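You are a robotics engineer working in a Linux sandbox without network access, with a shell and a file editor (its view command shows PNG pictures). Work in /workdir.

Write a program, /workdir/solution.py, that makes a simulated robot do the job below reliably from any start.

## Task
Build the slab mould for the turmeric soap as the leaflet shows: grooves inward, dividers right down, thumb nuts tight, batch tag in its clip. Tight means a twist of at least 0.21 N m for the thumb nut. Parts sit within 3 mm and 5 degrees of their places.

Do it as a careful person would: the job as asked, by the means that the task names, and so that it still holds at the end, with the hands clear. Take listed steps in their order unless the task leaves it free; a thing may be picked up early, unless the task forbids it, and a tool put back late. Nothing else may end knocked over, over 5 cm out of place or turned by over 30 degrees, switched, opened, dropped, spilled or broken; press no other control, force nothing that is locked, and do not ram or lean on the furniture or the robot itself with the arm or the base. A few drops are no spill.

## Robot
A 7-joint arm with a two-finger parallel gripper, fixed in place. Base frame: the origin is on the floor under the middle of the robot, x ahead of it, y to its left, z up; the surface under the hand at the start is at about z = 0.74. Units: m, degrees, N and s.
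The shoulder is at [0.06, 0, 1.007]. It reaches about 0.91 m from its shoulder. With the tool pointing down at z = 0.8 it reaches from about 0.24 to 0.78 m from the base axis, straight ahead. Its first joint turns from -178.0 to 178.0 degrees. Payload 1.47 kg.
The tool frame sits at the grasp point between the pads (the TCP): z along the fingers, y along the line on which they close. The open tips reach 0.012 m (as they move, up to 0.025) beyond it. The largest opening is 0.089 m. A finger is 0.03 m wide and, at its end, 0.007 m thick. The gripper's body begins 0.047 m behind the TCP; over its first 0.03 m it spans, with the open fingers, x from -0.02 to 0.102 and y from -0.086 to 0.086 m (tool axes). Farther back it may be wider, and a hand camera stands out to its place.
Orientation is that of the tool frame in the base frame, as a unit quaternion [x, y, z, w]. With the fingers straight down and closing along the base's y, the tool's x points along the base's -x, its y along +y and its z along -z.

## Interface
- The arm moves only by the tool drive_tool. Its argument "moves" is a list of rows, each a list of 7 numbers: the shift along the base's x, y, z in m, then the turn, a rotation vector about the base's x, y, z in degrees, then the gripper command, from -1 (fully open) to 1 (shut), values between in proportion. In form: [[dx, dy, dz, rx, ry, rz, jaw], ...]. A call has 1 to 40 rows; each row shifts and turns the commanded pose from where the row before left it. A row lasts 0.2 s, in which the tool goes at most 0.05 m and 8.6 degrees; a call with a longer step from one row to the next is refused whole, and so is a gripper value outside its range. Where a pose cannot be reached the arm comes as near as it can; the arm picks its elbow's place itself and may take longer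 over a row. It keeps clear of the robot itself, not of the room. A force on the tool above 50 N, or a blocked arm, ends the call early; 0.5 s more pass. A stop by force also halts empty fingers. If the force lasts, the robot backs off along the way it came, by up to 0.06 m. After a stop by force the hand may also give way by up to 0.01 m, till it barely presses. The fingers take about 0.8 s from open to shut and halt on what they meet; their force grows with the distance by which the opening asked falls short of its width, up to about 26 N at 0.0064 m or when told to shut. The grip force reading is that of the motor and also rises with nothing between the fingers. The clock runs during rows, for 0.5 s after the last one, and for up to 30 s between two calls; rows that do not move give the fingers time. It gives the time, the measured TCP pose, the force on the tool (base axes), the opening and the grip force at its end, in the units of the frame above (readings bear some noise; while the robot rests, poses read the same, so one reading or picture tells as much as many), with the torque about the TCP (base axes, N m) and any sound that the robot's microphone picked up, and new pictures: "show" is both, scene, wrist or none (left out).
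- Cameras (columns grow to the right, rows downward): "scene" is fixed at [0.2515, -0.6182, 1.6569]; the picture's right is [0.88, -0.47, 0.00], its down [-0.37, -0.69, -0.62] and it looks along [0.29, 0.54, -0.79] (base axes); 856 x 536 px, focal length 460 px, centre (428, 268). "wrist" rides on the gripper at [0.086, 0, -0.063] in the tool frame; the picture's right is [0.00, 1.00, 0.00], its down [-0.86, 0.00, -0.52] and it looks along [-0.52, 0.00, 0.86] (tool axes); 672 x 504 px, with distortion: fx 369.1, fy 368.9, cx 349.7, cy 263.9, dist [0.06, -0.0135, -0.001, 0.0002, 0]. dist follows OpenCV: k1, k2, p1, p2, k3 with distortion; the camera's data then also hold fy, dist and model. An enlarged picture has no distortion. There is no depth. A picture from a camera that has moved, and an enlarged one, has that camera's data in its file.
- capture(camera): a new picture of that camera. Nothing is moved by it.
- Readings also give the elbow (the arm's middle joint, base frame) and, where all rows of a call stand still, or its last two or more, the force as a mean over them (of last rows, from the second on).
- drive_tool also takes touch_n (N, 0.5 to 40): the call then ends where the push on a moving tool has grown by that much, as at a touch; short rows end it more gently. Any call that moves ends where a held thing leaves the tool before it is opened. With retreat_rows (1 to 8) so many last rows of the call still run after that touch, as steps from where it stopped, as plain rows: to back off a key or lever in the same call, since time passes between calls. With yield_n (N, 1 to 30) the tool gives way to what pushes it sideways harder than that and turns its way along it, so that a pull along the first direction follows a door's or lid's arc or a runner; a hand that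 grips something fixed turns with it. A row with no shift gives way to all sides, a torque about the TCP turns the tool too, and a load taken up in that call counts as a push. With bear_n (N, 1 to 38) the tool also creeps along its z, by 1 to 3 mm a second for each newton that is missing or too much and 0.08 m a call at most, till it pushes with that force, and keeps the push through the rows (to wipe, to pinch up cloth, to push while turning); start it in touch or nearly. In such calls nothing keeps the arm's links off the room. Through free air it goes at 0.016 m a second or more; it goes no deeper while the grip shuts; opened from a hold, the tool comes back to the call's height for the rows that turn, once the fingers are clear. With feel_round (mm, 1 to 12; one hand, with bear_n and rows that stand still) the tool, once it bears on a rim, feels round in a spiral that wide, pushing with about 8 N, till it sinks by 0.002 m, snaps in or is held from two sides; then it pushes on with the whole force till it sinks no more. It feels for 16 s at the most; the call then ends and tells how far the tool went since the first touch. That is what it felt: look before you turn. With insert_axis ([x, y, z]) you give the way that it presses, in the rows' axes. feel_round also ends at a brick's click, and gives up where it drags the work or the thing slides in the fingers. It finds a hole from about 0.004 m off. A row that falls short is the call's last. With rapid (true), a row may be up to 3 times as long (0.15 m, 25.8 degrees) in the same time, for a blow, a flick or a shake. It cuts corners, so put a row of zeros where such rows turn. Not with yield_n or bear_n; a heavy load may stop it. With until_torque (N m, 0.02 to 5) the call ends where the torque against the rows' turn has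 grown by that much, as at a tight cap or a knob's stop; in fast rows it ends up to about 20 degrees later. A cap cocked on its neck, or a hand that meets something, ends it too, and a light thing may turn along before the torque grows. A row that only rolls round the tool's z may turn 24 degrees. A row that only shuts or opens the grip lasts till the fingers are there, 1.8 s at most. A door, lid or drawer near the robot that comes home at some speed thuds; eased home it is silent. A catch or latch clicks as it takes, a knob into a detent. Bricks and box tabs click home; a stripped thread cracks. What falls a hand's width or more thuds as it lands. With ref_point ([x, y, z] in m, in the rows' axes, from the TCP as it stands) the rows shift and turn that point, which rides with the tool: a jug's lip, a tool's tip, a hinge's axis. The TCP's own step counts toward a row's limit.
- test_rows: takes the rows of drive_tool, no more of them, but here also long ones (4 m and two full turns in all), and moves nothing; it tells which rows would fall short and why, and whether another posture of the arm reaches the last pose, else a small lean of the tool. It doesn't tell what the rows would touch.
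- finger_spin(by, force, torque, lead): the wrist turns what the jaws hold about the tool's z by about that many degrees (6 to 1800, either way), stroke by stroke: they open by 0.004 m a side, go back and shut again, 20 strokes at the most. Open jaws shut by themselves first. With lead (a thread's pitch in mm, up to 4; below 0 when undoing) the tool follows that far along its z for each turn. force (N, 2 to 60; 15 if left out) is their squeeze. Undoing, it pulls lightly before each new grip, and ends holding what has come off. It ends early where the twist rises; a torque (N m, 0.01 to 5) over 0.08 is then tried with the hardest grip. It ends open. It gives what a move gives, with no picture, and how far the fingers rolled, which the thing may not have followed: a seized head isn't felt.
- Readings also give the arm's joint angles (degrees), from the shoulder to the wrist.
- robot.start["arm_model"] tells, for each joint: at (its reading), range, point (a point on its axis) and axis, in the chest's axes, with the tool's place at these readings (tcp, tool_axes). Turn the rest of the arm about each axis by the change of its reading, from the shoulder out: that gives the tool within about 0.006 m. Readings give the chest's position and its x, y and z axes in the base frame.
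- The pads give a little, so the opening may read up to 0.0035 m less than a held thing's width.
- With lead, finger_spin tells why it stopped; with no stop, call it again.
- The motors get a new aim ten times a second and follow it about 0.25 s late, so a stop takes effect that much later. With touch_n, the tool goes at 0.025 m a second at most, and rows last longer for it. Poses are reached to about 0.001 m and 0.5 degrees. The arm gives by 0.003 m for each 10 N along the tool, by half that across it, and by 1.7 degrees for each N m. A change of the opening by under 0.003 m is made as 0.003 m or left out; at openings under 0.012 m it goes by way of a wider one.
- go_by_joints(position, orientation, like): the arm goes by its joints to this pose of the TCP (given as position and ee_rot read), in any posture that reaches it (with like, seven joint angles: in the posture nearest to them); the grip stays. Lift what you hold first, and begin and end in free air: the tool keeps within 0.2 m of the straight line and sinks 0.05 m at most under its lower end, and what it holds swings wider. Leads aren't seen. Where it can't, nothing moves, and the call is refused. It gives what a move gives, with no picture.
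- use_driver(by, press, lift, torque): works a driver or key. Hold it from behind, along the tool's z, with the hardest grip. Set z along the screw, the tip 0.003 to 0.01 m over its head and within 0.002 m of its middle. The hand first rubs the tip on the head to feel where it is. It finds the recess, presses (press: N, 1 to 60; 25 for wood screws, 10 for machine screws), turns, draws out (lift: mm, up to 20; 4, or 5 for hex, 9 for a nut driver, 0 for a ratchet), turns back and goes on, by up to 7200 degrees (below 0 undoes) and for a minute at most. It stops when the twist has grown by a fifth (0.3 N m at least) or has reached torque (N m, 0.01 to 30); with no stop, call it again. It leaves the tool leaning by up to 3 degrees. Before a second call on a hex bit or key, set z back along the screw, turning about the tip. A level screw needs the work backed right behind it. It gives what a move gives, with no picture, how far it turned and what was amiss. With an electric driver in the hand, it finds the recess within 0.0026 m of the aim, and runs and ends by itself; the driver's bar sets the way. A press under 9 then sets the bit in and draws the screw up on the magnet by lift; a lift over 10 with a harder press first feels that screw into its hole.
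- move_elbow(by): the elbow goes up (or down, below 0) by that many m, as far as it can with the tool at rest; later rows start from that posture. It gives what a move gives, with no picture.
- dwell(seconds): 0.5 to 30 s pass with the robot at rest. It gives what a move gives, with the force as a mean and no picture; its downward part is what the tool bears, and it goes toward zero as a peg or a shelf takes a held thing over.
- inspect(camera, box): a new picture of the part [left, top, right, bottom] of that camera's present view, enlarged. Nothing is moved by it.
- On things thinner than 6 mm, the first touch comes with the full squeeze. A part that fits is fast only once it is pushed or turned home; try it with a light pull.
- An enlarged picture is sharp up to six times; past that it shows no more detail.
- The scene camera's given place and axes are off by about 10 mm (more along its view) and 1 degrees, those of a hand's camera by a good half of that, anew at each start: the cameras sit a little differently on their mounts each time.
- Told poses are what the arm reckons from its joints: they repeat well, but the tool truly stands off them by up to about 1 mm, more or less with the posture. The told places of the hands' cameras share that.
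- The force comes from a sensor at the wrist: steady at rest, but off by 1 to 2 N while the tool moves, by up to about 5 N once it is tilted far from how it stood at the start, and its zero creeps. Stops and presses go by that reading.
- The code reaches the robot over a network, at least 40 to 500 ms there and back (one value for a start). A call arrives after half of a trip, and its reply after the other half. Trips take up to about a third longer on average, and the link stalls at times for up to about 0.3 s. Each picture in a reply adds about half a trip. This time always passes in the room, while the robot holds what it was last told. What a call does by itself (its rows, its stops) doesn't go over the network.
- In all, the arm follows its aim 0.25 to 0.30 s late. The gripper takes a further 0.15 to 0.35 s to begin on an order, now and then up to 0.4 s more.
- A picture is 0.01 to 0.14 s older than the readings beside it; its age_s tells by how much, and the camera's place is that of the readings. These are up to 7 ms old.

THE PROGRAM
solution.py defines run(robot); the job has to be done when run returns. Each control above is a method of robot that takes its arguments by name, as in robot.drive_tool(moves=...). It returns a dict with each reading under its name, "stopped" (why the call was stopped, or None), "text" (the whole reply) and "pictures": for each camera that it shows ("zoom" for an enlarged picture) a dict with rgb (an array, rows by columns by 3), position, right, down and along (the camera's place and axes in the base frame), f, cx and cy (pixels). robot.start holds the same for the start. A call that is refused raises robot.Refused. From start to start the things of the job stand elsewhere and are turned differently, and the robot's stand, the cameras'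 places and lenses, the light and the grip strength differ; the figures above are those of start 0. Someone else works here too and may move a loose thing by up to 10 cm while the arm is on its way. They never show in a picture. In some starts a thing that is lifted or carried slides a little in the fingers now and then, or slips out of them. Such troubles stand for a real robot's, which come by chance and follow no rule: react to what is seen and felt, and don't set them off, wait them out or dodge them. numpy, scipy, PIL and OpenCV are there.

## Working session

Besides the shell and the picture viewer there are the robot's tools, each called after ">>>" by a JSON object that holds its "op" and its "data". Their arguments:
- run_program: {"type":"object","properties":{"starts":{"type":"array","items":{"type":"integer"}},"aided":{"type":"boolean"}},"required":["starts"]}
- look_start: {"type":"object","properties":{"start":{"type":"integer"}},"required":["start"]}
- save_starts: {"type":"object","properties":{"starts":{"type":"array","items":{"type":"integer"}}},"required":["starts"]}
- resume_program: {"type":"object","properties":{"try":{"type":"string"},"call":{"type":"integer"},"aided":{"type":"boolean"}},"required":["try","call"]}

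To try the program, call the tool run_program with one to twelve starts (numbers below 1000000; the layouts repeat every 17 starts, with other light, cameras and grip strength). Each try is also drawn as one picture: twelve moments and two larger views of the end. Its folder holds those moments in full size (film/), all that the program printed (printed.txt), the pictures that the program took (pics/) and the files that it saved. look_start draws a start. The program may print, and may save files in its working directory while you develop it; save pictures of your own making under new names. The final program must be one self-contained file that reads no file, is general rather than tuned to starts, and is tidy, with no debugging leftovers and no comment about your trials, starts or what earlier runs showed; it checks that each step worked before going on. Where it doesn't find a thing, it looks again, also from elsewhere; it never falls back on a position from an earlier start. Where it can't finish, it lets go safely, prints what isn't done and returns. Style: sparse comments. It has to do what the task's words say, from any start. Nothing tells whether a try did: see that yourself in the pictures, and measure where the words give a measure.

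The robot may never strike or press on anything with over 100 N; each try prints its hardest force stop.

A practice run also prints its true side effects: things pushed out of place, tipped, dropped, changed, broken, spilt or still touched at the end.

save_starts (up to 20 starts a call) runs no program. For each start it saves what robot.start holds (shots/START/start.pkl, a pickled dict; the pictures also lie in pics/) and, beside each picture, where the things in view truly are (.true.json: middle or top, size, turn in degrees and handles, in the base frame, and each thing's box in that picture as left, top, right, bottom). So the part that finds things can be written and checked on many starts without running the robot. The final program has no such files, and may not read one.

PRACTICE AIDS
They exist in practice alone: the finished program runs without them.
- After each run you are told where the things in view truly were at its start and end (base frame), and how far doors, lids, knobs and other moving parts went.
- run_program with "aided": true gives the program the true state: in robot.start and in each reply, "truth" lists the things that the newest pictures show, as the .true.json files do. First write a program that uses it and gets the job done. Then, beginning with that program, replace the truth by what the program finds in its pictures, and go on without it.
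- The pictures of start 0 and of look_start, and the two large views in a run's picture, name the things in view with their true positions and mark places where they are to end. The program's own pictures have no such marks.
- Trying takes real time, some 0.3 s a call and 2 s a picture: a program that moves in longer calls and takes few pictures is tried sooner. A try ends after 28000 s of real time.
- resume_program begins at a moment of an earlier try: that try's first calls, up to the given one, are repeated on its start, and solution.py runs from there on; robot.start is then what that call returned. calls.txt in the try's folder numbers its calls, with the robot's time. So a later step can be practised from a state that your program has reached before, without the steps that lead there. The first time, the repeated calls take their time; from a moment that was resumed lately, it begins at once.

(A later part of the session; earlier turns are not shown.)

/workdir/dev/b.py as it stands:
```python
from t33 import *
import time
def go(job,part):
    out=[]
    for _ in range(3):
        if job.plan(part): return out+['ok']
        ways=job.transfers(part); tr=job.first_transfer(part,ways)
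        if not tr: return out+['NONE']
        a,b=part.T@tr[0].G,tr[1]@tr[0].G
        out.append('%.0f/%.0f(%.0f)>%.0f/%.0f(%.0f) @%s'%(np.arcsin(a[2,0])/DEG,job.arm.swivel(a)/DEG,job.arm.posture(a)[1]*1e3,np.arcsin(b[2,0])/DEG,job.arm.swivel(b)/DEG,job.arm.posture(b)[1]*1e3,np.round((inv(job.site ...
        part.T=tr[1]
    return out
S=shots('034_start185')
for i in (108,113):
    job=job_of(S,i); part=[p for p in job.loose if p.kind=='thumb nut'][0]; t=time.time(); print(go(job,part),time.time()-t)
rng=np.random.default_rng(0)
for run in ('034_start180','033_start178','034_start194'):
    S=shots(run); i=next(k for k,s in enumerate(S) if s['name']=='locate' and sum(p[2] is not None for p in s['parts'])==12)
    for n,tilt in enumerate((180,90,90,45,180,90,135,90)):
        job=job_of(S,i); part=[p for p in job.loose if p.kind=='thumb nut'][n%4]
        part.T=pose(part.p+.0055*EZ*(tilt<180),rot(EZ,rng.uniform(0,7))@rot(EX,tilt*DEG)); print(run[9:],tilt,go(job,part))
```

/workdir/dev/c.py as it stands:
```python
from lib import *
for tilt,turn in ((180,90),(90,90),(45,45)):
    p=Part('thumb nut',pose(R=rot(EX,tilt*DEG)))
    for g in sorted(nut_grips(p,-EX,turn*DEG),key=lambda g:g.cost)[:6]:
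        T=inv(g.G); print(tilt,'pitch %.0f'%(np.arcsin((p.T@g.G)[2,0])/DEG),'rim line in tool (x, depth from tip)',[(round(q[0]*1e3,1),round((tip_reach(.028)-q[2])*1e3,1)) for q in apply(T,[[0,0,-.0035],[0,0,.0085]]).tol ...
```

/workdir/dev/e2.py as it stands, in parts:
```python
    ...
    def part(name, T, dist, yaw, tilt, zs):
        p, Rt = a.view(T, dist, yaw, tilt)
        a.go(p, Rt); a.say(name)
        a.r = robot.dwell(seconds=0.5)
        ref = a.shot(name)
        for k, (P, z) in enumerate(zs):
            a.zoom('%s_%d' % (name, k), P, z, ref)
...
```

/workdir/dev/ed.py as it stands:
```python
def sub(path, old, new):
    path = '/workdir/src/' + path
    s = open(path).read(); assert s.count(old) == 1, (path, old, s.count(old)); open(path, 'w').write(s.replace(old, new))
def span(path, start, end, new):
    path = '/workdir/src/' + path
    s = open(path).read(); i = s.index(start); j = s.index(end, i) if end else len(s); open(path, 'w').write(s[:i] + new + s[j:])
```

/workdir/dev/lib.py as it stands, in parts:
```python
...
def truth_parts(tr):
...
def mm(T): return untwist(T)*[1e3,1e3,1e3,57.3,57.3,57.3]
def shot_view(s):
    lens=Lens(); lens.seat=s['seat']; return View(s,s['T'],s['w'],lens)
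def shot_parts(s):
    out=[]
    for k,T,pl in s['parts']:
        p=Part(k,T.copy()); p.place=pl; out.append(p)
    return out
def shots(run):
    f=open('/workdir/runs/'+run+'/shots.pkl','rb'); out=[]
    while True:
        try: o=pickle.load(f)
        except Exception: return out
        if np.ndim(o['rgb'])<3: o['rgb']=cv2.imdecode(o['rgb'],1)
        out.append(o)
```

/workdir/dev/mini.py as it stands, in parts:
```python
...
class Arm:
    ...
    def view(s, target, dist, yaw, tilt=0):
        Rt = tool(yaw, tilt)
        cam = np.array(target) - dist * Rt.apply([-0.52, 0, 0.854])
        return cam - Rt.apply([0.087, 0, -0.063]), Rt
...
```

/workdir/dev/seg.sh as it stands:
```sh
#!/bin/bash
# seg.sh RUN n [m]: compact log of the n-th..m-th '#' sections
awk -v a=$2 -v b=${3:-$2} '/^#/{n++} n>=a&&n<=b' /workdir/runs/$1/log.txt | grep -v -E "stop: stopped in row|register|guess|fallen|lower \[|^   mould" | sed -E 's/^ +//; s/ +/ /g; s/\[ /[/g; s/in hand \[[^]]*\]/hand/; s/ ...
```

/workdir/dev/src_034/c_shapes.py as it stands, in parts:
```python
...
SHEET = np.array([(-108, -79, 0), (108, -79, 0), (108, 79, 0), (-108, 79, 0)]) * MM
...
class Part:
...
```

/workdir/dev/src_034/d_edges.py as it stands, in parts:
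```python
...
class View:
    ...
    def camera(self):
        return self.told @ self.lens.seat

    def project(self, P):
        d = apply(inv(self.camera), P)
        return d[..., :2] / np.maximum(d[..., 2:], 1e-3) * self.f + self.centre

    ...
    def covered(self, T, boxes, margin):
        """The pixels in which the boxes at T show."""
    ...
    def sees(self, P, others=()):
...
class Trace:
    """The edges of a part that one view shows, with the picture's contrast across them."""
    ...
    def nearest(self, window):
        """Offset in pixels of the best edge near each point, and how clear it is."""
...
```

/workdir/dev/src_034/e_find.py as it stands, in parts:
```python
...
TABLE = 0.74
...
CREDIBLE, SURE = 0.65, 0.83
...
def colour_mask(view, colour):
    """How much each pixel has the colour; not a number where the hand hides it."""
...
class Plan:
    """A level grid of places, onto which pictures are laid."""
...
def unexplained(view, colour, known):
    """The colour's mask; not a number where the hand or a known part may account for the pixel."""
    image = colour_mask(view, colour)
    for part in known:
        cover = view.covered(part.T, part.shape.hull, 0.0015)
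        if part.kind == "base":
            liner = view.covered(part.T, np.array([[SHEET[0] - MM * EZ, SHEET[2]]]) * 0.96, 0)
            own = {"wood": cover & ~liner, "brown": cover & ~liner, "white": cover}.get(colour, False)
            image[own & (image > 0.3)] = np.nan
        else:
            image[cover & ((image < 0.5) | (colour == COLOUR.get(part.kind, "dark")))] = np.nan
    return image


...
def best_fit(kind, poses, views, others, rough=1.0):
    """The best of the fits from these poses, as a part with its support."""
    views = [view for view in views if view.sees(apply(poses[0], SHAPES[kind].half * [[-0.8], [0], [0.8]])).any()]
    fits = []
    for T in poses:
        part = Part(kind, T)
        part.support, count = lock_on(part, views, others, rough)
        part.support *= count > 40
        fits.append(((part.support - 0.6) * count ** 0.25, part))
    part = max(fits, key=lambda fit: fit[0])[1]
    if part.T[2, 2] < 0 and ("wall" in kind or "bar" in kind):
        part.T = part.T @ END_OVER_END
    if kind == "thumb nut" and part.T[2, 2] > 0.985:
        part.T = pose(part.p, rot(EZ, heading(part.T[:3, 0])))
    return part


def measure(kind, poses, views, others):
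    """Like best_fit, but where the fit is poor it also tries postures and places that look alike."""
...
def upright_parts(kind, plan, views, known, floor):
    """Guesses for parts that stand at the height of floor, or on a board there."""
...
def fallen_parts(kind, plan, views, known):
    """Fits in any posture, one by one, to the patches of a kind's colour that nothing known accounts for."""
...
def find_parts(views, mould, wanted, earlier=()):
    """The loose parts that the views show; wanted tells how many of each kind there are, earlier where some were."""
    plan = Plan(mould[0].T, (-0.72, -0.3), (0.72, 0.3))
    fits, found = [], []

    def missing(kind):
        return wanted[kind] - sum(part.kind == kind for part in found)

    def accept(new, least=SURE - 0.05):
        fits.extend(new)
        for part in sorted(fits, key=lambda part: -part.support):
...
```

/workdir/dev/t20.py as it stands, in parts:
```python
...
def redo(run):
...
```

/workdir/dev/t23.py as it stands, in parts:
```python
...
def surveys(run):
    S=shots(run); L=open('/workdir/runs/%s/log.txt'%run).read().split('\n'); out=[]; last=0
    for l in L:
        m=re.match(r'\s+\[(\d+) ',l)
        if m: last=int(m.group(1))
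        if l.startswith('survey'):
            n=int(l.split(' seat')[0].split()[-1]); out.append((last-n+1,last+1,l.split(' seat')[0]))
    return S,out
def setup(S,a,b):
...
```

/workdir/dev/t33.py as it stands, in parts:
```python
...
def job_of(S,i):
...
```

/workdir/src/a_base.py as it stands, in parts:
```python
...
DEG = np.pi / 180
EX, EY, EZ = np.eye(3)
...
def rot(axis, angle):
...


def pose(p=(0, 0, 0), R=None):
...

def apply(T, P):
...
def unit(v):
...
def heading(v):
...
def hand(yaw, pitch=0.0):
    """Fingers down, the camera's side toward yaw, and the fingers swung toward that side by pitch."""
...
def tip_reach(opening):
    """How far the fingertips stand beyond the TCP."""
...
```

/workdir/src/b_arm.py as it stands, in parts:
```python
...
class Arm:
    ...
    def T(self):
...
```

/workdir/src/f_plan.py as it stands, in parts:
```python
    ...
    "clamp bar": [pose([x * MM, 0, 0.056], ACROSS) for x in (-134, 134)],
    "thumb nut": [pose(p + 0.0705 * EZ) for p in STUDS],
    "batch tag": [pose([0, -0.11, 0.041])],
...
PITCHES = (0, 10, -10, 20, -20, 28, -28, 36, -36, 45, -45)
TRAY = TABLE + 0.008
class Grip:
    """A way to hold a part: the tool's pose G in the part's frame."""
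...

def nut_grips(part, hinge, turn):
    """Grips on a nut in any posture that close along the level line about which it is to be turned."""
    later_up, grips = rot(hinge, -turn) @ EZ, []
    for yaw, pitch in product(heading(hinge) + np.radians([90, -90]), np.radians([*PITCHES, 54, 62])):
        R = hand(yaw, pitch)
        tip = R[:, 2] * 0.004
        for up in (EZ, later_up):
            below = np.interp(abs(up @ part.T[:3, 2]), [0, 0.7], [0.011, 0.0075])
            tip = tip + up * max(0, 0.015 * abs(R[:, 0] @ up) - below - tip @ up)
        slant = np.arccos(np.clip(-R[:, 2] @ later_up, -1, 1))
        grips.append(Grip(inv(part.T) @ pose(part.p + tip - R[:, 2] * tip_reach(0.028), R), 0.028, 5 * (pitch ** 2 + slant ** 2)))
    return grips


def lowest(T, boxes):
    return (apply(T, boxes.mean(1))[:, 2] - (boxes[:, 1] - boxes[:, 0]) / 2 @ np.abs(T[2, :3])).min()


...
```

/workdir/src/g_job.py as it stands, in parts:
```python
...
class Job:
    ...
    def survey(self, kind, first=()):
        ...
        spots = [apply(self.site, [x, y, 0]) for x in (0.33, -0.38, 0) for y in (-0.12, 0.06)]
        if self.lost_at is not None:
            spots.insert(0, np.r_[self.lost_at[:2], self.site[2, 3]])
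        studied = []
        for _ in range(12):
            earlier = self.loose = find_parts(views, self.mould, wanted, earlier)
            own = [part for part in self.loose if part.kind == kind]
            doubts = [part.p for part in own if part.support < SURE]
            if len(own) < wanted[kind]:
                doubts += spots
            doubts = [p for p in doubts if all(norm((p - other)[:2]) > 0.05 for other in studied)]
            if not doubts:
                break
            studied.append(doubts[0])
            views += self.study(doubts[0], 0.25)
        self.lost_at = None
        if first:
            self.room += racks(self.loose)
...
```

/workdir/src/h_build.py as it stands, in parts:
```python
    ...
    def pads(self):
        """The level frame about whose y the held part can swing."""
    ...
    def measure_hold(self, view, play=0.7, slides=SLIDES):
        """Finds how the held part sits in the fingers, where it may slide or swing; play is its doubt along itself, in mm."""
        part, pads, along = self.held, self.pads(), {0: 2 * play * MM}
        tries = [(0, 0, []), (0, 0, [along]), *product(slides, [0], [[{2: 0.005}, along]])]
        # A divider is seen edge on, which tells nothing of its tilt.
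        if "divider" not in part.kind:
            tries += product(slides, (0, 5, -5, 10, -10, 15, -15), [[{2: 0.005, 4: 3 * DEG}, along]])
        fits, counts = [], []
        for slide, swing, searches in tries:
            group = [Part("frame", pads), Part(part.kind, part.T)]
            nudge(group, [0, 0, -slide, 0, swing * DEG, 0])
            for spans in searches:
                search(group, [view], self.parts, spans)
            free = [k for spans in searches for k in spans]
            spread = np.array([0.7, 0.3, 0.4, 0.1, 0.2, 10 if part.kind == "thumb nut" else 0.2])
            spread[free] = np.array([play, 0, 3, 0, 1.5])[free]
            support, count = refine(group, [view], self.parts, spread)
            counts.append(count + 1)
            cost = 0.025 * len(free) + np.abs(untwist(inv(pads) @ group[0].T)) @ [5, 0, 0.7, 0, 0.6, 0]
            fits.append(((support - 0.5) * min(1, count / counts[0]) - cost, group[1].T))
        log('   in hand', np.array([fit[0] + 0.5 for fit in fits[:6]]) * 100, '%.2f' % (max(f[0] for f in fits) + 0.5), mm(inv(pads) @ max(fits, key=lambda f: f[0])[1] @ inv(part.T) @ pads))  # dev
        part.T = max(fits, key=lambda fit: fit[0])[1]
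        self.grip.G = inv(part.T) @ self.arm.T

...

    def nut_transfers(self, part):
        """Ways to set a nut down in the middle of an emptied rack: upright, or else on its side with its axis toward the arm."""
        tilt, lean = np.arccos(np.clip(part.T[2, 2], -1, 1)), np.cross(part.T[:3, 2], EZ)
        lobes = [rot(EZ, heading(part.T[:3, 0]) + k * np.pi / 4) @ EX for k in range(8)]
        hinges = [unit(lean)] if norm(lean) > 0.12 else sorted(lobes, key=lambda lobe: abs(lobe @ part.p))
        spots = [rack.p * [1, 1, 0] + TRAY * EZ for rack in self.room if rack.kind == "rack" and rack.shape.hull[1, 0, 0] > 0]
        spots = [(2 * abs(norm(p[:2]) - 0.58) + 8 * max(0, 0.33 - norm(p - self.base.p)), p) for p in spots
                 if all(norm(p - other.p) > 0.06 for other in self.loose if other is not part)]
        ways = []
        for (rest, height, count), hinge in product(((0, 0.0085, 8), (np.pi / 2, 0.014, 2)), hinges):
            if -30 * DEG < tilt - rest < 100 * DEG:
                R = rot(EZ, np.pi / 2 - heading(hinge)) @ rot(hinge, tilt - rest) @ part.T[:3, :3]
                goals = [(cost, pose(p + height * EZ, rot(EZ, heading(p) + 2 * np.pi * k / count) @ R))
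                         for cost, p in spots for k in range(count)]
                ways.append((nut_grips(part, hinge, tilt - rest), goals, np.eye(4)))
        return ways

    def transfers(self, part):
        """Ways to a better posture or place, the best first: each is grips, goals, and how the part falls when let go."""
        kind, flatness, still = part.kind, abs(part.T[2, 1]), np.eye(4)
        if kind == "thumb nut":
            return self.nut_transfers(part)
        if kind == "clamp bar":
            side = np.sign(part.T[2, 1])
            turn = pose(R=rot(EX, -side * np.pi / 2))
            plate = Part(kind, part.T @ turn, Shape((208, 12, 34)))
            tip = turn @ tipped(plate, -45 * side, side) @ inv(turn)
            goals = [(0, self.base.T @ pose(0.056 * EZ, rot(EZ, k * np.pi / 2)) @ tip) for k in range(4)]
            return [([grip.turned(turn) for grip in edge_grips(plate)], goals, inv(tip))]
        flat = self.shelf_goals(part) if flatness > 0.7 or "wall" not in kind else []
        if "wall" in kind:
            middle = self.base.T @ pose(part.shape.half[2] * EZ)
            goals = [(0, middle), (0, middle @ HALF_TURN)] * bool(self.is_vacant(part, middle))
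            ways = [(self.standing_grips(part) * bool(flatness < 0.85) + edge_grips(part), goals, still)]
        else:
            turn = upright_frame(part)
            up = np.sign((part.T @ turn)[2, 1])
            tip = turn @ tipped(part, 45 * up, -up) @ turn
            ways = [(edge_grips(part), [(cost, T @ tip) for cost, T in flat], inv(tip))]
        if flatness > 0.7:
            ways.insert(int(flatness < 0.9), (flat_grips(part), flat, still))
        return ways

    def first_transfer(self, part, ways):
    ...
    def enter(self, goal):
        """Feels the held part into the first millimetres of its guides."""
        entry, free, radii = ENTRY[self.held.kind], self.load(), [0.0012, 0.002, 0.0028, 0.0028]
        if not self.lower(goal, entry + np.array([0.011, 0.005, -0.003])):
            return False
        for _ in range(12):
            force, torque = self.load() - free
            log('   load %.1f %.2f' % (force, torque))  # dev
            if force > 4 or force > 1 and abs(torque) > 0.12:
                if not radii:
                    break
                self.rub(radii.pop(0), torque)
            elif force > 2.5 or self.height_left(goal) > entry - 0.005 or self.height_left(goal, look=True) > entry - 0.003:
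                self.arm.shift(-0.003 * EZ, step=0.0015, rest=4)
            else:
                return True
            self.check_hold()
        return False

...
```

```bash
cd /workdir/dev && cat > e5.py <<'EOF'
from ed import *
span('f_plan.py','def nut_grips(part, hinge, turn):','def lowest','''def nut_turn(part, hinge, tilt, stations):
    """Grips and goals that turn a nut about a level hinge until it has the given tilt, just above one of the stations."""
    turn, height = np.arccos(np.clip(part.T[2, 2], -1, 1)) - tilt, 0.020 if tilt else 0.0125
    later_up, grips = rot(hinge, -turn) @ EZ, []
    for yaw, pitch in product(heading(hinge) + np.radians([90, -90]), np.radians([*PITCHES, 54, 62])):
        R = hand(yaw, pitch)
        tip = R[:, 2] * 0.007
        for up, floor in ((EZ, part.p[2] - lowest(part.T, part.shape.boxes) - 0.0005), (later_up, height)):
            tip = tip + up * max(0, 0.015 * abs(R[:, 0] @ up) - floor - tip @ up)
        cost = 5 * (pitch ** 2 + np.arccos(np.clip(-R[:, 2] @ later_up, -1, 1)) ** 2)
        grips.append(Grip(inv(part.T) @ pose(part.p + tip - R[:, 2] * tip_reach(0.028), R), 0.028, cost))
    turned = pose(height * EZ, rot(EZ, np.pi / 2 - heading(hinge)) @ rot(hinge, turn) @ part.T[:3, :3])
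    return grips, [(cost, T @ turned) for cost, T in stations], np.eye(4)


''')
span('h_build.py','    def nut_transfers(self, part):','    def transfers(','''    def nut_transfers(self, part):
        """Ways to set a nut down in the middle of an emptied rack: upright, or else on its side so that it can be righted next."""
        racks_at = [rack.p * [1, 1, 0] + TRAY * EZ for rack in self.room if rack.kind == "rack" and rack.shape.hull[1, 0, 0] > 0]
        stations = [(2 * abs(norm(p[:2]) - 0.58) + 8 * max(0, 0.33 - norm(p - self.base.p)), pose(p, rot(EZ, yaw * DEG)))
                    for p in racks_at if all(norm(p - other.p) > 0.06 for other in self.loose if other is not part)
                    for yaw in range(0, 360, 45)]
        lean, lobes = np.cross(part.T[:3, 2], EZ), [rot(EZ, heading(part.T[:3, 0]) + k * np.pi / 4) @ EX for k in range(8)]
        hinges = [unit(lean)] if norm(lean) > 0.12 else sorted(lobes, key=lambda lobe: abs(lobe @ part.p))
        ways = [nut_turn(part, hinge, 0, stations) for hinge in hinges if part.T[2, 2] > -0.2]
        if part.T[2, 2] < 0.5:
            laid = [Part(part.kind, T @ pose(0.013 * EZ, rot(EY, -np.pi / 2))) for _, T in stations]
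            halfway = [station for station, nut in zip(stations, laid) if self.first_transfer(nut, [nut_turn(nut, nut.T[:3, 1], 0, stations)])]
            ways += [nut_turn(part, hinge, np.pi / 2, halfway) for hinge in hinges]
        return ways

''')
EOF
python e5.py; python b.py; sed -i 's/nut_grips(p,-EX,turn\*DEG)/nut_turn(p,-EX,(tilt-turn)*DEG,[])[0]/; s/round((tip_reach(.028)-q\[2\])\*1e3,1)/round(float(tip_reach(.028)-q[2])*1e3,1)/' c.py; python c.py
```

```text
['-36/1(0)>53/16(0) @[31. 10.]', '-28/14(0)>64/16(0) @[31. 10.]', 'ok'] 7.018438339233398
['0/-81(0)>2/20(0) @[35. 10.]', '62/20(0)>-28/-25(0) @[35. 10.]', 'ok'] 7.068012952804565
180 180 ['54/21(0)>-36/-58(0) @[39. 12.]', '54/-61(0)>-36/-62(0) @[35. 11.]', 'ok']
180 90 ['NONE']
180 90 ['-28/-49(0)>62/24(0) @[31. 10.]', 'ok']
180 45 ['-20/-52(0)>25/-22(0) @[31. 10.]', 'ok']
180 180 ['62/1(0)>-28/-18(0) @[35. 11.]', '62/-19(0)>-28/-18(0) @[35. 11.]', 'ok']
180 90 ['10/-43(0)>10/-22(0) @[31. 10.]', '-28/-22(0)>62/24(0) @[31. 10.]', 'ok']
180 135 ['20/-4(0)>-25/-15(0) @[39. 12.]', '62/-15(0)>-28/-18(0) @[35. 11.]', 'ok']
180 90 ['62/55(0)>-28/26(0) @[35. 11.]', 'ok']
178 180 ['54/-19(0)>-36/-77(0) @[-34.  -4.]', '54/-80(0)>-36/-77(0) @[-34.  -4.]', 'ok']
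178 90 ['-28/-48(0)>62/-34(0) @[-34.  -4.]', 'ok']
178 90 ['0/94(0)>0/-33(0) @[-34.  -4.]', '54/-34(0)>-36/-77(0) @[-34.  -4.]', 'ok']
178 45 ['20/137(0)>-25/56(0) @[-34.  -4.]', 'ok']
178 180 ['54/18(0)>-36/-77(0) @[-34.  -4.]', '54/-80(0)>-36/-77(0) @[-34.  -4.]', 'ok']
178 90 ['-36/-49(0)>54/-34(0) @[-34.  -4.]', 'ok']
178 135 ['20/60(0)>-25/56(0) @[-34.  -4.]', '54/58(0)>-36/-77(0) @[-34.  -4.]', 'ok']
178 90 ['10/26(0)>10/15(0) @[-30.  -4.]', '-20/15(0)>70/-34(0) @[-34.  -4.]', 'ok']
194 180 ['54/21(0)>-36/-78(0) @[-33.  -1.]', '54/-81(0)>-36/-78(0) @[-33.  -1.]', 'ok']
194 90 ['54/-54(0)>-36/54(0) @[-33.  -1.]', 'ok']
194 90 ['-36/23(0)>54/11(0) @[-33.  -1.]', 'ok']
194 45 ['10/-118(0)>-35/-78(0) @[-33.  -1.]', 'ok']
194 180 ['54/1(0)>-36/-78(0) @[-33.  -1.]', '54/-81(0)>-36/-78(0) @[-33.  -1.]', 'ok']
194 90 ['10/-40(0)>10/-34(0) @[-33.  -1.]', '-20/-34(0)>70/-32(0) @[-29.  -1.]', 'ok']
194 135 ['28/-8(0)>-17/7(0) @[-37.  -1.]', '54/8(0)>-36/54(0) @[-33.  -1.]', 'ok']
194 90 ['0/-27(0)>0/11(0) @[-33.  -1.]', '54/11(0)>-36/54(0) @[-33.  -1.]', 'ok']
180 pitch -45 rim line in tool (x, depth from tip) [(2.9, 4.1), (11.4, -4.4)]
180 pitch 45 rim line in tool (x, depth from tip) [(-2.9, 4.1), (-11.4, -4.4)]
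180 pitch -36 rim line in tool (x, depth from tip) [(1.8, 4.6), (8.8, -5.1)]
180 pitch 36 rim line in tool (x, depth from tip) [(-1.8, 4.6), (-8.8, -5.1)]
180 pitch 54 rim line in tool (x, depth from tip) [(-3.8, 4.2), (-13.6, -2.8)]
180 pitch -28 rim line in tool (x, depth from tip) [(0.8, 5.5), (6.4, -5.1)]
90 pitch -45 rim line in tool (x, depth from tip) [(-1.1, -1.2), (7.4, 7.3)]
90 pitch 45 rim line in tool (x, depth from tip) [(1.1, -1.2), (-7.4, 7.3)]
90 pitch -36 rim line in tool (x, depth from tip) [(-3.5, -0.5), (6.2, 6.6)]
90 pitch 36 rim line in tool (x, depth from tip) [(3.5, -0.5), (-6.2, 6.6)]
90 pitch 54 rim line in tool (x, depth from tip) [(-1.4, -0.8), (-8.5, 8.9)]
90 pitch -28 rim line in tool (x, depth from tip) [(-5.4, 1.1), (5.2, 6.7)]
45 pitch -20 rim line in tool (x, depth from tip) [(-0.7, 1.7), (4.4, 12.5)]
45 pitch 20 rim line in tool (x, depth from tip) [(0.7, 1.7), (-4.4, 12.5)]
45 pitch -28 rim line in tool (x, depth from tip) [(0.8, 0.3), (4.3, 11.8)]
45 pitch 28 rim line in tool (x, depth from tip) [(-0.8, 0.3), (-4.3, 11.8)]
45 pitch -10 rim line in tool (x, depth from tip) [(-3.0, 2.6), (3.9, 12.4)]
45 pitch 10 rim line in tool (x, depth from tip) [(3.0, 2.6), (-3.9, 12.4)]
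```

```bash
cd /workdir/dev && cat > b.py <<'EOF'
from t33 import *
import time
n=0;t=time.time()
for run in sys.argv[1:]:
    S=shots(run)
    for i,s in enumerate(S):
        if s['name'] in('hover','height_left') and s['held'] and s['held'][0]=='thumb nut':
            job=job_of(S,i); T0=job.held.T; P=job.pads(); job.measure_hold(shot_view(s)); d=mm(inv(P)@job.held.T@inv(T0)@P); n+=1
            if norm(d[:5])>1.5:
                tp=[(p.p-T0[:3,3])*1e3 for p in truth_parts(s['truth'] or []) if p.kind=='thumb nut' and norm(p.p-T0[:3,3])<.03]
                L=open('../runs/%s/log.txt'%run).read(); k=L.index('[%d %s'%(i,s['name'])); ls=L[k:].split('\n')
                print(run[9:],i,d,tp,ls[1][ls[1].rfind('['):],[l.split()[1] for l in ls[:14] if 'left' in l][:2])
print(n,time.time()-t)
EOF
python b.py 033_start17{0,1,2,3,4,5,6,7,8,9} & python b.py 034_start18{0,1,3,4,5,6,7,9} 034_start194; wait; cd ..;  dev/seg.sh 034_start183 13 30 | cut -c1-400; grep -h "^survey" runs/03[34]*/log.txt | grep -o "tn[0-9]*" | sort | uniq -c | awk '{printf "%s:%s ",$2,$1}'
```

```text
185 100 [-0.1   0.11  0.91  0.    2.5  -0.09] [] [0.2 0.  0.2 0.  0.  0.1] ['9.5', '4.7']
186 137 [ 1.37 -0.29 -1.36 -0.01  0.09 -0.11] [] [ 0.4 -0.2 -0.1 -0.   0.   0.1] ['6.9', '6.9']
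187 113 [ 0.58  0.32 -0.37  0.02  3.06  0.29] [] [ 0.5  0.3 -0.3  0.   3.1 -0. ] ['5.4', '5.4']
194 107 [-0.25 -0.11  1.03  0.01  2.6   0.26] [] [ 0.2 -0.1  0.2 -0.   0.1  0.2] ['5.3', '5.3']
32 29.032101154327393
170 97 [ 0.08  0.18  0.27  0.    2.81 -0.14] [array([ 0.83, -0.03,  0.84])] [ 0.1  0.2  0.2  0.   2.9 -0. ] ['5.0', '5.0']
170 107 [ 2.2   0.07 -0.72 -0.01  1.6  -0.92] [] [-0.1 -0.2 -0.1  0.   0.1  0.6] ['11.1', '5.1']
171 124 [-0.05 -0.2   0.61 -0.    2.5  -0.01] [array([0.4 , 0.86, 0.34])] [-0.  -0.2  0.6  0.   2.4 -0.1] ['5.6', '5.6']
171 129 [-0.02 -0.18  0.5   0.01  1.95  0.32] [array([-0.5 ,  0.57,  0.89])] [ 0.2 -0.2  0.1 -0.   0.2  0.2] ['9.8', '4.6']
173 153 [ 0.37 -0.01  0.32 -0.03  3.28 -0.96] [array([-0.02, -0.54,  0.9 ])] [ 0.5 -0.  -0.3 -0.   0.2 -0.8] ['9.5', '3.5']
173 158 [0.05 0.16 0.36 0.01 2.83 0.2 ] [] [ 0.2  0.1 -0.2  0.   0.2  0.2] ['4.6', '4.6']
174 113 [ 0.05 -0.31  0.01 -0.    2.54 -0.2 ] [] [ 0.  -0.3  0.   0.   2.5 -0.2] ['5.3', '5.3']
174 118 [ 1.34  0.03 -1.29  0.    0.07 -1.42] [] [ 0.7  0.1 -0.1 -0.   2.8 -1.3] ['6.6', '6.6']
175 102 [ 1.92 -0.12 -0.98 -0.    2.95 -0.02] [array([-2.22, -1.53, -1.53])] [-0.1 -0.1 -0.3 -0.   0.  -0.4] ['6.7', '6.7']
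175 107 [ 1.92  0.26 -1.08  0.    0.03 -0.85] [array([-2.2 , -1.22, -0.87])] [ 1.2  0.1 -0.3 -0.   2.5 -0.5] ['6.4', '6.4']
175 123 [ 0.95  0.25 -0.27  0.01  3.06  0.28] [] [ 0.7  0.3 -0.1  0.   0.1  0.5] ['6.6', '6.6']
175 133 [ 0.22  0.12  0.35  0.    2.04 -0.19] [] [ 0.4  0.1 -0.1 -0.   0.1 -0.6] ['10.4', '5.2']
176 114 [ 0.09 -0.15  0.62  0.    2.37  0.28] [] [ 0.4 -0.1  0.1  0.   0.2  0.5] ['9.5', '4.7']
177 92 [ 0.29 -0.05 -0.11 -0.    2.61 -0.48] [array([ 0.52, -0.01,  0.71])] [ 0.3 -0.1 -0.1 -0.   2.6 -0.5] ['6.0', '6.0']
178 113 [ 0.86  0.14 -0.88  0.08  2.53  7.49] [] [ 0.8  0.1 -0.8  0.1  2.6  7.3] ['9.9', '4.5']
42 36.68721055984497

tn79:1 tn80:2 tn81:2 tn83:4 tn84:6 tn85:6 tn86:10 tn87:8 tn88:5 tn89:4 tn90:13 tn91:25 tn92:30 tn93:20 tn94:12 
```

```bash
cd /workdir/dev && cat > e5.py <<'EOF'
from ed import *
sub('h_build.py','''        # A divider is seen edge on, which tells nothing of its tilt.
        if "divider" not in part.kind:
''','''        # The picture does not tell the tilt of a nut, or of a divider, which is seen edge on.
        if "divider" not in part.kind and "nut" not in part.kind:
''')
EOF
python e5.py; tail -45 ../runs/034_start183/log.txt | head -12 | cut -c1-150;  grep -n -E "^survey|fallen|examined|SURP" ../runs/034_start183/log.txt | cut -c1-160 | head -50; python t23.py 034_start183 -l
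```

```text
   refused
   [100 survey 776s]
   [101 survey 782s]
   [102 survey 786s]
   [103 study 820s]
   [104 study 827s]
   [105 study 831s]
    fallen? thumb nut [224.2 -42.7 844.3] [ 0.  1. -0.] 0.71
    fallen? thumb nut [425.9 138.1 775.9] [ 0.   1.  -0.1] 0.79
    fallen? thumb nut [416.5  91.4 768.9] [-0.1  0.8 -0.6] 0.76
    fallen? thumb nut [410.4 205.6 759.8] [ 0.1  1.  -0. ] 0.75
    fallen? thumb nut [419.9 136.1 780.6] [0. 1. 0.] 0.87
22:    fallen? thumb nut [224.2 -44.6 844.3] [-0.1  1.  -0. ] 0.72
23:    fallen? thumb nut [234.3 366.5 828.3] [-0.1  0.7  0.7] 0.8
24:survey bt97 lw95 sw95 sw94 cd94 cd93 cd93 cb92 cd92 tn92 tn92 lw92 ld92 cb91 tn91 ld91 tn80 10 seat [-0.4 10.6  0.9  0.1  0.2  0.1] cpu 50s mem 212MB
320:   examined 0.40 [  5.6   8.3  -1.5  10.  -83.5 -73.7] [-3.8 74.3 66.9]
321:SURPRISE the thumb nut is not where it was thought to be
337:    fallen? thumb nut [224.2 -42.7 844.3] [ 0.  1. -0.] 0.71
338:    fallen? thumb nut [425.9 138.1 775.9] [ 0.   1.  -0.1] 0.79
339:    fallen? thumb nut [416.5  91.4 768.9] [-0.1  0.8 -0.6] 0.76
340:    fallen? thumb nut [410.4 205.6 759.8] [ 0.1  1.  -0. ] 0.75
341:    fallen? thumb nut [419.9 136.1 780.6] [0. 1. 0.] 0.87
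```

```bash
cd /workdir/dev && cat > t34.py <<'EOF'
"""nut fits, true and false: support, count, polarity, colour"""
from t23 import *
import t20
def feats(p,V,others):
    tot=pol=sil=0; nv=0; dark=[]
    for v in V:
        t=Trace(p,v,others,3)
        if not t.n: continue
        nv+=1; o,c=t.nearest(1.0); fit=np.minimum(1,c/.3)*np.exp(-.5*o**2)
        L=t.colours.sum(2); up=L[:,11]>L[:,5]
        R=p.T[:3,:3]; ray=unit(v.camera[:3,3]-apply(p.T,t.local[:,0])); s=np.minimum((t.local[:,2]@R.T*ray).sum(1),(t.local[:,3]@R.T*ray).sum(1))<0
        tot+=t.n; pol+=(fit*(up|~s)).sum()
        ring=apply(p.T,np.array([rot(EZ,a)@[.008,0,.0025] for a in np.arange(8)*.785])); m=v.sees(ring,others)
        if m.any():
            uv=np.rint(v.project(ring[m])).astype(int); dark+=list(np.nan_to_num(colour_mask(v,'dark')[uv[:,1],uv[:,0]]))
    return '%s z%.0f tilt %3.0f sup %.2f n %3d/%d pol %.2f dark %.2f'%(np.round(apply(inv(others[0].T),p.p)[:2]*1e3),p.p[2]*1e3,np.degrees(np.arccos(np.clip(p.T[2,2],-1,1))),p.support,tot,nv,pol/max(tot,1),np.mean(dark or [0]))
def scan(V,known):
    plan=Plan(known[0].T,(-.72,-.3),(.72,.3)); known=[p for p in known if p.kind!='thumb nut' or p.place is not None]; found=[]
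    for g in upright_parts('thumb nut',plan,V,known,TABLE):
        p=measure('thumb nut',[g.T],V,known); print('  up  ',feats(p,V,known))
        if p.support>.8: found.append(p)
    for p in fallen_parts('thumb nut',plan,V,known+found): print('  fall',feats(p,V,known))
if __name__=='__main__':
    S,lens,mould,first,V,tr=t20.redo('034_start183'); scan(V,shot_parts(S[22]))
    V,mould,wanted,earlier=setup(S,93,106); print(); scan(V,mould+earlier)
    for run,ns in (('034_start185',(1,3)),('032_start155',(-1,)),('032_start134',(-2,-1))):
        S,ss=surveys(run)
        for n in ns:
            V,mould,wanted,earlier=setup(S,*ss[n][:2]); print(run,ss[n]); scan(V[:19],mould+earlier)
EOF
python t34.py
```

```text
  up   [334. -88.] z756 tilt   0 sup 0.89 n 242/4 pol 0.78 dark 0.90
  up   [ 277. -110.] z756 tilt   0 sup 0.87 n 309/4 pol 0.78 dark 0.93
  up   [228. -69.] z756 tilt   0 sup 0.85 n 481/6 pol 0.76 dark 1.00
  up   [-187. -262.] z754 tilt  91 sup 0.75 n 202/4 pol 0.48 dark 1.00
  up   [-137. -285.] z747 tilt  88 sup 0.73 n 186/2 pol 0.52 dark 1.00
  fall [-218. -244.] z897 tilt 136 sup 0.74 n  87/2 pol 0.59 dark 1.00
  fall [ 189. -277.] z840 tilt  53 sup 0.74 n  79/1 pol 0.52 dark 1.00
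  fall [-222. -249.] z828 tilt  47 sup 0.75 n 211/3 pol 0.40 dark 0.67
  fall [ 167. -298.] z798 tilt  98 sup 0.72 n 132/2 pol 0.53 dark 0.85

  up   [ 276. -111.] z756 tilt   0 sup 0.91 n 298/4 pol 0.82 dark 0.90
  up   [335. -88.] z756 tilt   0 sup 0.91 n 242/4 pol 0.80 dark 0.88
  up   [228. -70.] z756 tilt   0 sup 0.92 n 481/6 pol 0.83 dark 1.00
  up   [ 16. -57.] z755 tilt  47 sup 0.76 n 100/3 pol 0.68 dark 0.70
  up   [-50. -77.] z751 tilt  93 sup 0.77 n  63/3 pol 0.67 dark 0.95
  fall [ 188. -280.] z842 tilt  51 sup 0.70 n  83/1 pol 0.52 dark 1.00
  fall [ 16. -67.] z771 tilt  94 sup 0.81 n  67/3 pol 0.74 dark 0.92
  fall [-51. -92.] z758 tilt   0 sup 0.75 n  53/4 pol 0.50 dark 0.00
  fall [ 58. -82.] z767 tilt  91 sup 0.79 n  95/4 pol 0.75 dark 0.00
  fall [ 14. -67.] z805 tilt 132 sup 0.72 n 129/2 pol 0.60 dark 0.80
034_start185 (121, 131, 'survey bt91 tn87 10')
  fall [ 16. -56.] z772 tilt  92 sup 0.88 n  82/2 pol 0.72 dark 1.00
  fall [-66. -85.] z776 tilt  96 sup 0.88 n  53/5 pol 0.60 dark 0.37
  fall [  9. -53.] z805 tilt  88 sup 0.88 n 107/2 pol 0.79 dark 0.89
  fall [236.  97.] z760 tilt  93 sup 0.88 n 396/5 pol 0.73 dark 0.76
  fall [ 15. -50.] z816 tilt  95 sup 0.87 n 106/2 pol 0.78 dark 0.97
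034_start185 (156, 166, 'survey bt93 tn84 10')
  fall [ 16. -56.] z766 tilt  92 sup 0.87 n  92/3 pol 0.71 dark 0.96
  fall [234.  92.] z760 tilt  92 sup 0.86 n 364/5 pol 0.75 dark 0.77
  fall [ 16. -54.] z804 tilt  87 sup 0.89 n 107/2 pol 0.55 dark 0.12
  fall [ 59. -86.] z775 tilt  40 sup 0.88 n  59/5 pol 0.60 dark 0.26
  fall [-31. -79.] z760 tilt 134 sup 0.85 n  59/3 pol 0.71 dark 0.83
032_start155 (321, 349, 'survey bt94 28')
  up   [ 51. -77.] z751 tilt  92 sup 0.76 n  41/3 pol 0.69 dark 1.00
  fall [ 185. -310.] z757 tilt  87 sup 0.42 n 180/5 pol 0.27 dark 0.84
  fall [ 65. -88.] z769 tilt 119 sup 0.78 n  89/7 pol 0.20 dark 0.00
  fall [ 16. -84.] z780 tilt  85 sup 0.82 n  43/3 pol 0.34 dark 0.00
  fall [-65. -43.] z769 tilt  83 sup 0.61 n 183/5 pol 0.57 dark 0.29
032_start134 (225, 235, 'survey tn92 tn92 tn92 cb92 cb91 cd91 bt89 tn89 10')
  up   [ 255. -145.] z749 tilt   0 sup 0.92 n 373/5 pol 0.81 dark 0.92
  up   [348. -22.] z756 tilt   0 sup 0.92 n 289/4 pol 0.81 dark 0.90
  up   [400. -91.] z756 tilt   0 sup 0.89 n 246/4 pol 0.79 dark 1.00
  up   [231. -41.] z757 tilt   0 sup 0.92 n 488/6 pol 0.83 dark 1.00
  up   [  5. -38.] z758 tilt  87 sup 0.83 n  88/2 pol 0.64 dark 0.88
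  up   [-197. -268.] z747 tilt  94 sup 0.74 n 254/4 pol 0.50 dark 0.57
  fall [ -2. -65.] z789 tilt  47 sup 0.78 n 179/2 pol 0.43 dark 0.55
  fall [  7. -55.] z831 tilt  86 sup 0.80 n 107/2 pol 0.66 dark 0.89
  fall [-198. -263.] z747 tilt 135 sup 0.71 n 291/5 pol 0.57 dark 0.51
  fall [ 58. -87.] z776 tilt  50 sup 0.85 n  85/6 pol 0.27 dark 0.00
032_start134 (238, 248, 'survey tn93 cb93 cb92 tn92 tn92 cd91 tn90 bt89 10')
  up   [ 255. -145.] z749 tilt   0 sup 0.92 n 373/5 pol 0.81 dark 0.95
  up   [400. -91.] z757 tilt   0 sup 0.90 n 244/4 pol 0.80 dark 1.00
  up   [348. -22.] z757 tilt   0 sup 0.93 n 289/4 pol 0.82 dark 0.90
  up   [231. -40.] z757 tilt   0 sup 0.92 n 488/6 pol 0.83 dark 1.00
  up   [-197. -271.] z748 tilt 138 sup 0.75 n 246/4 pol 0.54 dark 0.59
  up   [  8. -47.] z752 tilt   0 sup 0.80 n 110/2 pol 0.53 dark 0.00
  fall [ -3. -41.] z842 tilt  87 sup 0.77 n 141/2 pol 0.59 dark 0.86
  fall [  8. -48.] z800 tilt  38 sup 0.79 n 154/2 pol 0.57 dark 0.85
  fall [  4. -43.] z858 tilt  89 sup 0.79 n 110/2 pol 0.54 dark 0.68
  fall [-203. -261.] z755 tilt  89 sup 0.70 n 284/4 pol 0.55 dark 0.54
  fall [ 65. -75.] z777 tilt  47 sup 0.73 n 212/6 pol 0.50 dark 0.17
```

```bash
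cd /workdir/dev && cat > e5.py <<'EOF'
from ed import *
sub('e_find.py','(-0.72, -0.3), (0.72, 0.3)','(-0.72, -0.24), (0.72, 0.3)')
sub('e_find.py','''    image = colour_mask(view, colour)
    for part in known:
''','''    image = colour_mask(view, colour)
    if colour == "dark" and any(part.place is not None for part in known):
        image[view.covered(known[0].T, np.array([[SHEET[0], SHEET[2] + 0.05 * EZ]]), 0)] = np.nan
    for part in known:
''')
sub('e_find.py','''"""The colour's mask; not a number where the hand or a known part may account for the pixel."""''','''"""The colour's mask; not a number where the hand, a known part or the shade in the mould may account for the pixel."""''')
sub('e_find.py','''        part.support *= count > 40
''','''        part.support *= (count > 40) * (min(1, 0.6 + count / 550) if kind == "thumb nut" else 1)
''')
sub('g_job.py','''            if len(own) < wanted[kind]:
''','''            if sum(part.support > SURE - 0.05 for part in own) < wanted[kind]:
''')
EOF
python e5.py; sed -i 's/(-.72,-.3)/(-.72,-.24)/' t34.py; python t34.py
```

```text
  up   [334. -88.] z756 tilt   0 sup 0.89 n 242/4 pol 0.78 dark 0.91
  up   [ 277. -110.] z756 tilt   0 sup 0.87 n 309/4 pol 0.78 dark 0.93
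  up   [228. -69.] z756 tilt   0 sup 0.85 n 481/6 pol 0.76 dark 1.00

  up   [ 276. -111.] z756 tilt   0 sup 0.91 n 298/4 pol 0.82 dark 0.90
  up   [335. -88.] z756 tilt   0 sup 0.90 n 242/4 pol 0.81 dark 0.88
  up   [228. -70.] z756 tilt   0 sup 0.92 n 481/6 pol 0.83 dark 1.00
034_start185 (121, 131, 'survey bt91 tn87 10')
  fall [236.  97.] z760 tilt  93 sup 0.88 n 396/5 pol 0.73 dark 0.76
034_start185 (156, 166, 'survey bt93 tn84 10')
  fall [234.  92.] z760 tilt  92 sup 0.86 n 364/5 pol 0.75 dark 0.77
032_start155 (321, 349, 'survey bt94 28')
032_start134 (225, 235, 'survey tn92 tn92 tn92 cb92 cb91 cd91 bt89 tn89 10')
  up   [ 255. -145.] z749 tilt   0 sup 0.92 n 373/5 pol 0.81 dark 0.92
  up   [348. -22.] z756 tilt   0 sup 0.92 n 289/4 pol 0.81 dark 0.90
  up   [400. -91.] z756 tilt   0 sup 0.89 n 246/4 pol 0.79 dark 1.00
  up   [231. -41.] z757 tilt   0 sup 0.92 n 488/6 pol 0.83 dark 1.00
032_start134 (238, 248, 'survey tn93 cb93 cb92 tn92 tn92 cd91 tn90 bt89 10')
  up   [ 255. -145.] z749 tilt   0 sup 0.92 n 373/5 pol 0.81 dark 0.95
  up   [400. -91.] z757 tilt   0 sup 0.90 n 244/4 pol 0.80 dark 1.00
  up   [348. -22.] z757 tilt   0 sup 0.93 n 289/4 pol 0.82 dark 0.90
  up   [231. -40.] z757 tilt   0 sup 0.91 n 488/6 pol 0.83 dark 1.00
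```

```bash
cd /workdir && cat dev/mk.sh && dev/mk.sh all && wc -l solution.py src/* && python -c "import ast;ast.parse(open('solution.py').read())"
```

```text
#!/bin/bash
# mk.sh NAME: dev build (reads its harness from dev/); mk.sh final: the tidy program
cd /workdir
if [ "$1" = final ]; then
  cat src/*.py | grep -v '# dev$' | cat -s | python -c "
import sys,re
s=sys.stdin.read()
s=re.sub(r'\n\n+(?=(def |class |# ------------------------------------------------------------+ ))','\n\n\n',s)
s=re.sub(r'(?m)^(# -{60,} .*)\n\n+',r'\1\n\n',s)
out=[];top=False
for blk in re.split(r'(\n\n+)',s):
    if blk.strip():
        if top and re.match(r'[A-Z_]',blk): out[-1]='\n\n\n'
        last=[l for l in blk.split('\n') if l and not l[0].isspace()]
        if last: top=last[-1].startswith(('def ','class '))
    out.append(blk)
sys.stdout.write(''.join(out).rstrip()+'\n')" > solution.py
else
  cat src/*.py > solution.py
  cat dev/prelude.py dev/run_${1:-all}.py > dev/harness.py
  echo "exec(compile(open('/workdir/dev/harness.py').read(), 'harness', 'exec'))" >> solution.py
fi
python -m py_compile solution.py && echo built $(wc -l < solution.py)
built 2010
  2010 solution.py
    90 src/a_base.py
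   156 src/b_arm.py
   185 src/c_shapes.py
   224 src/d_edges.py
   313 src/e_find.py
   180 src/f_plan.py
   214 src/g_job.py
   630 src/h_build.py
    17 src/i_run.py
  4019 total
```

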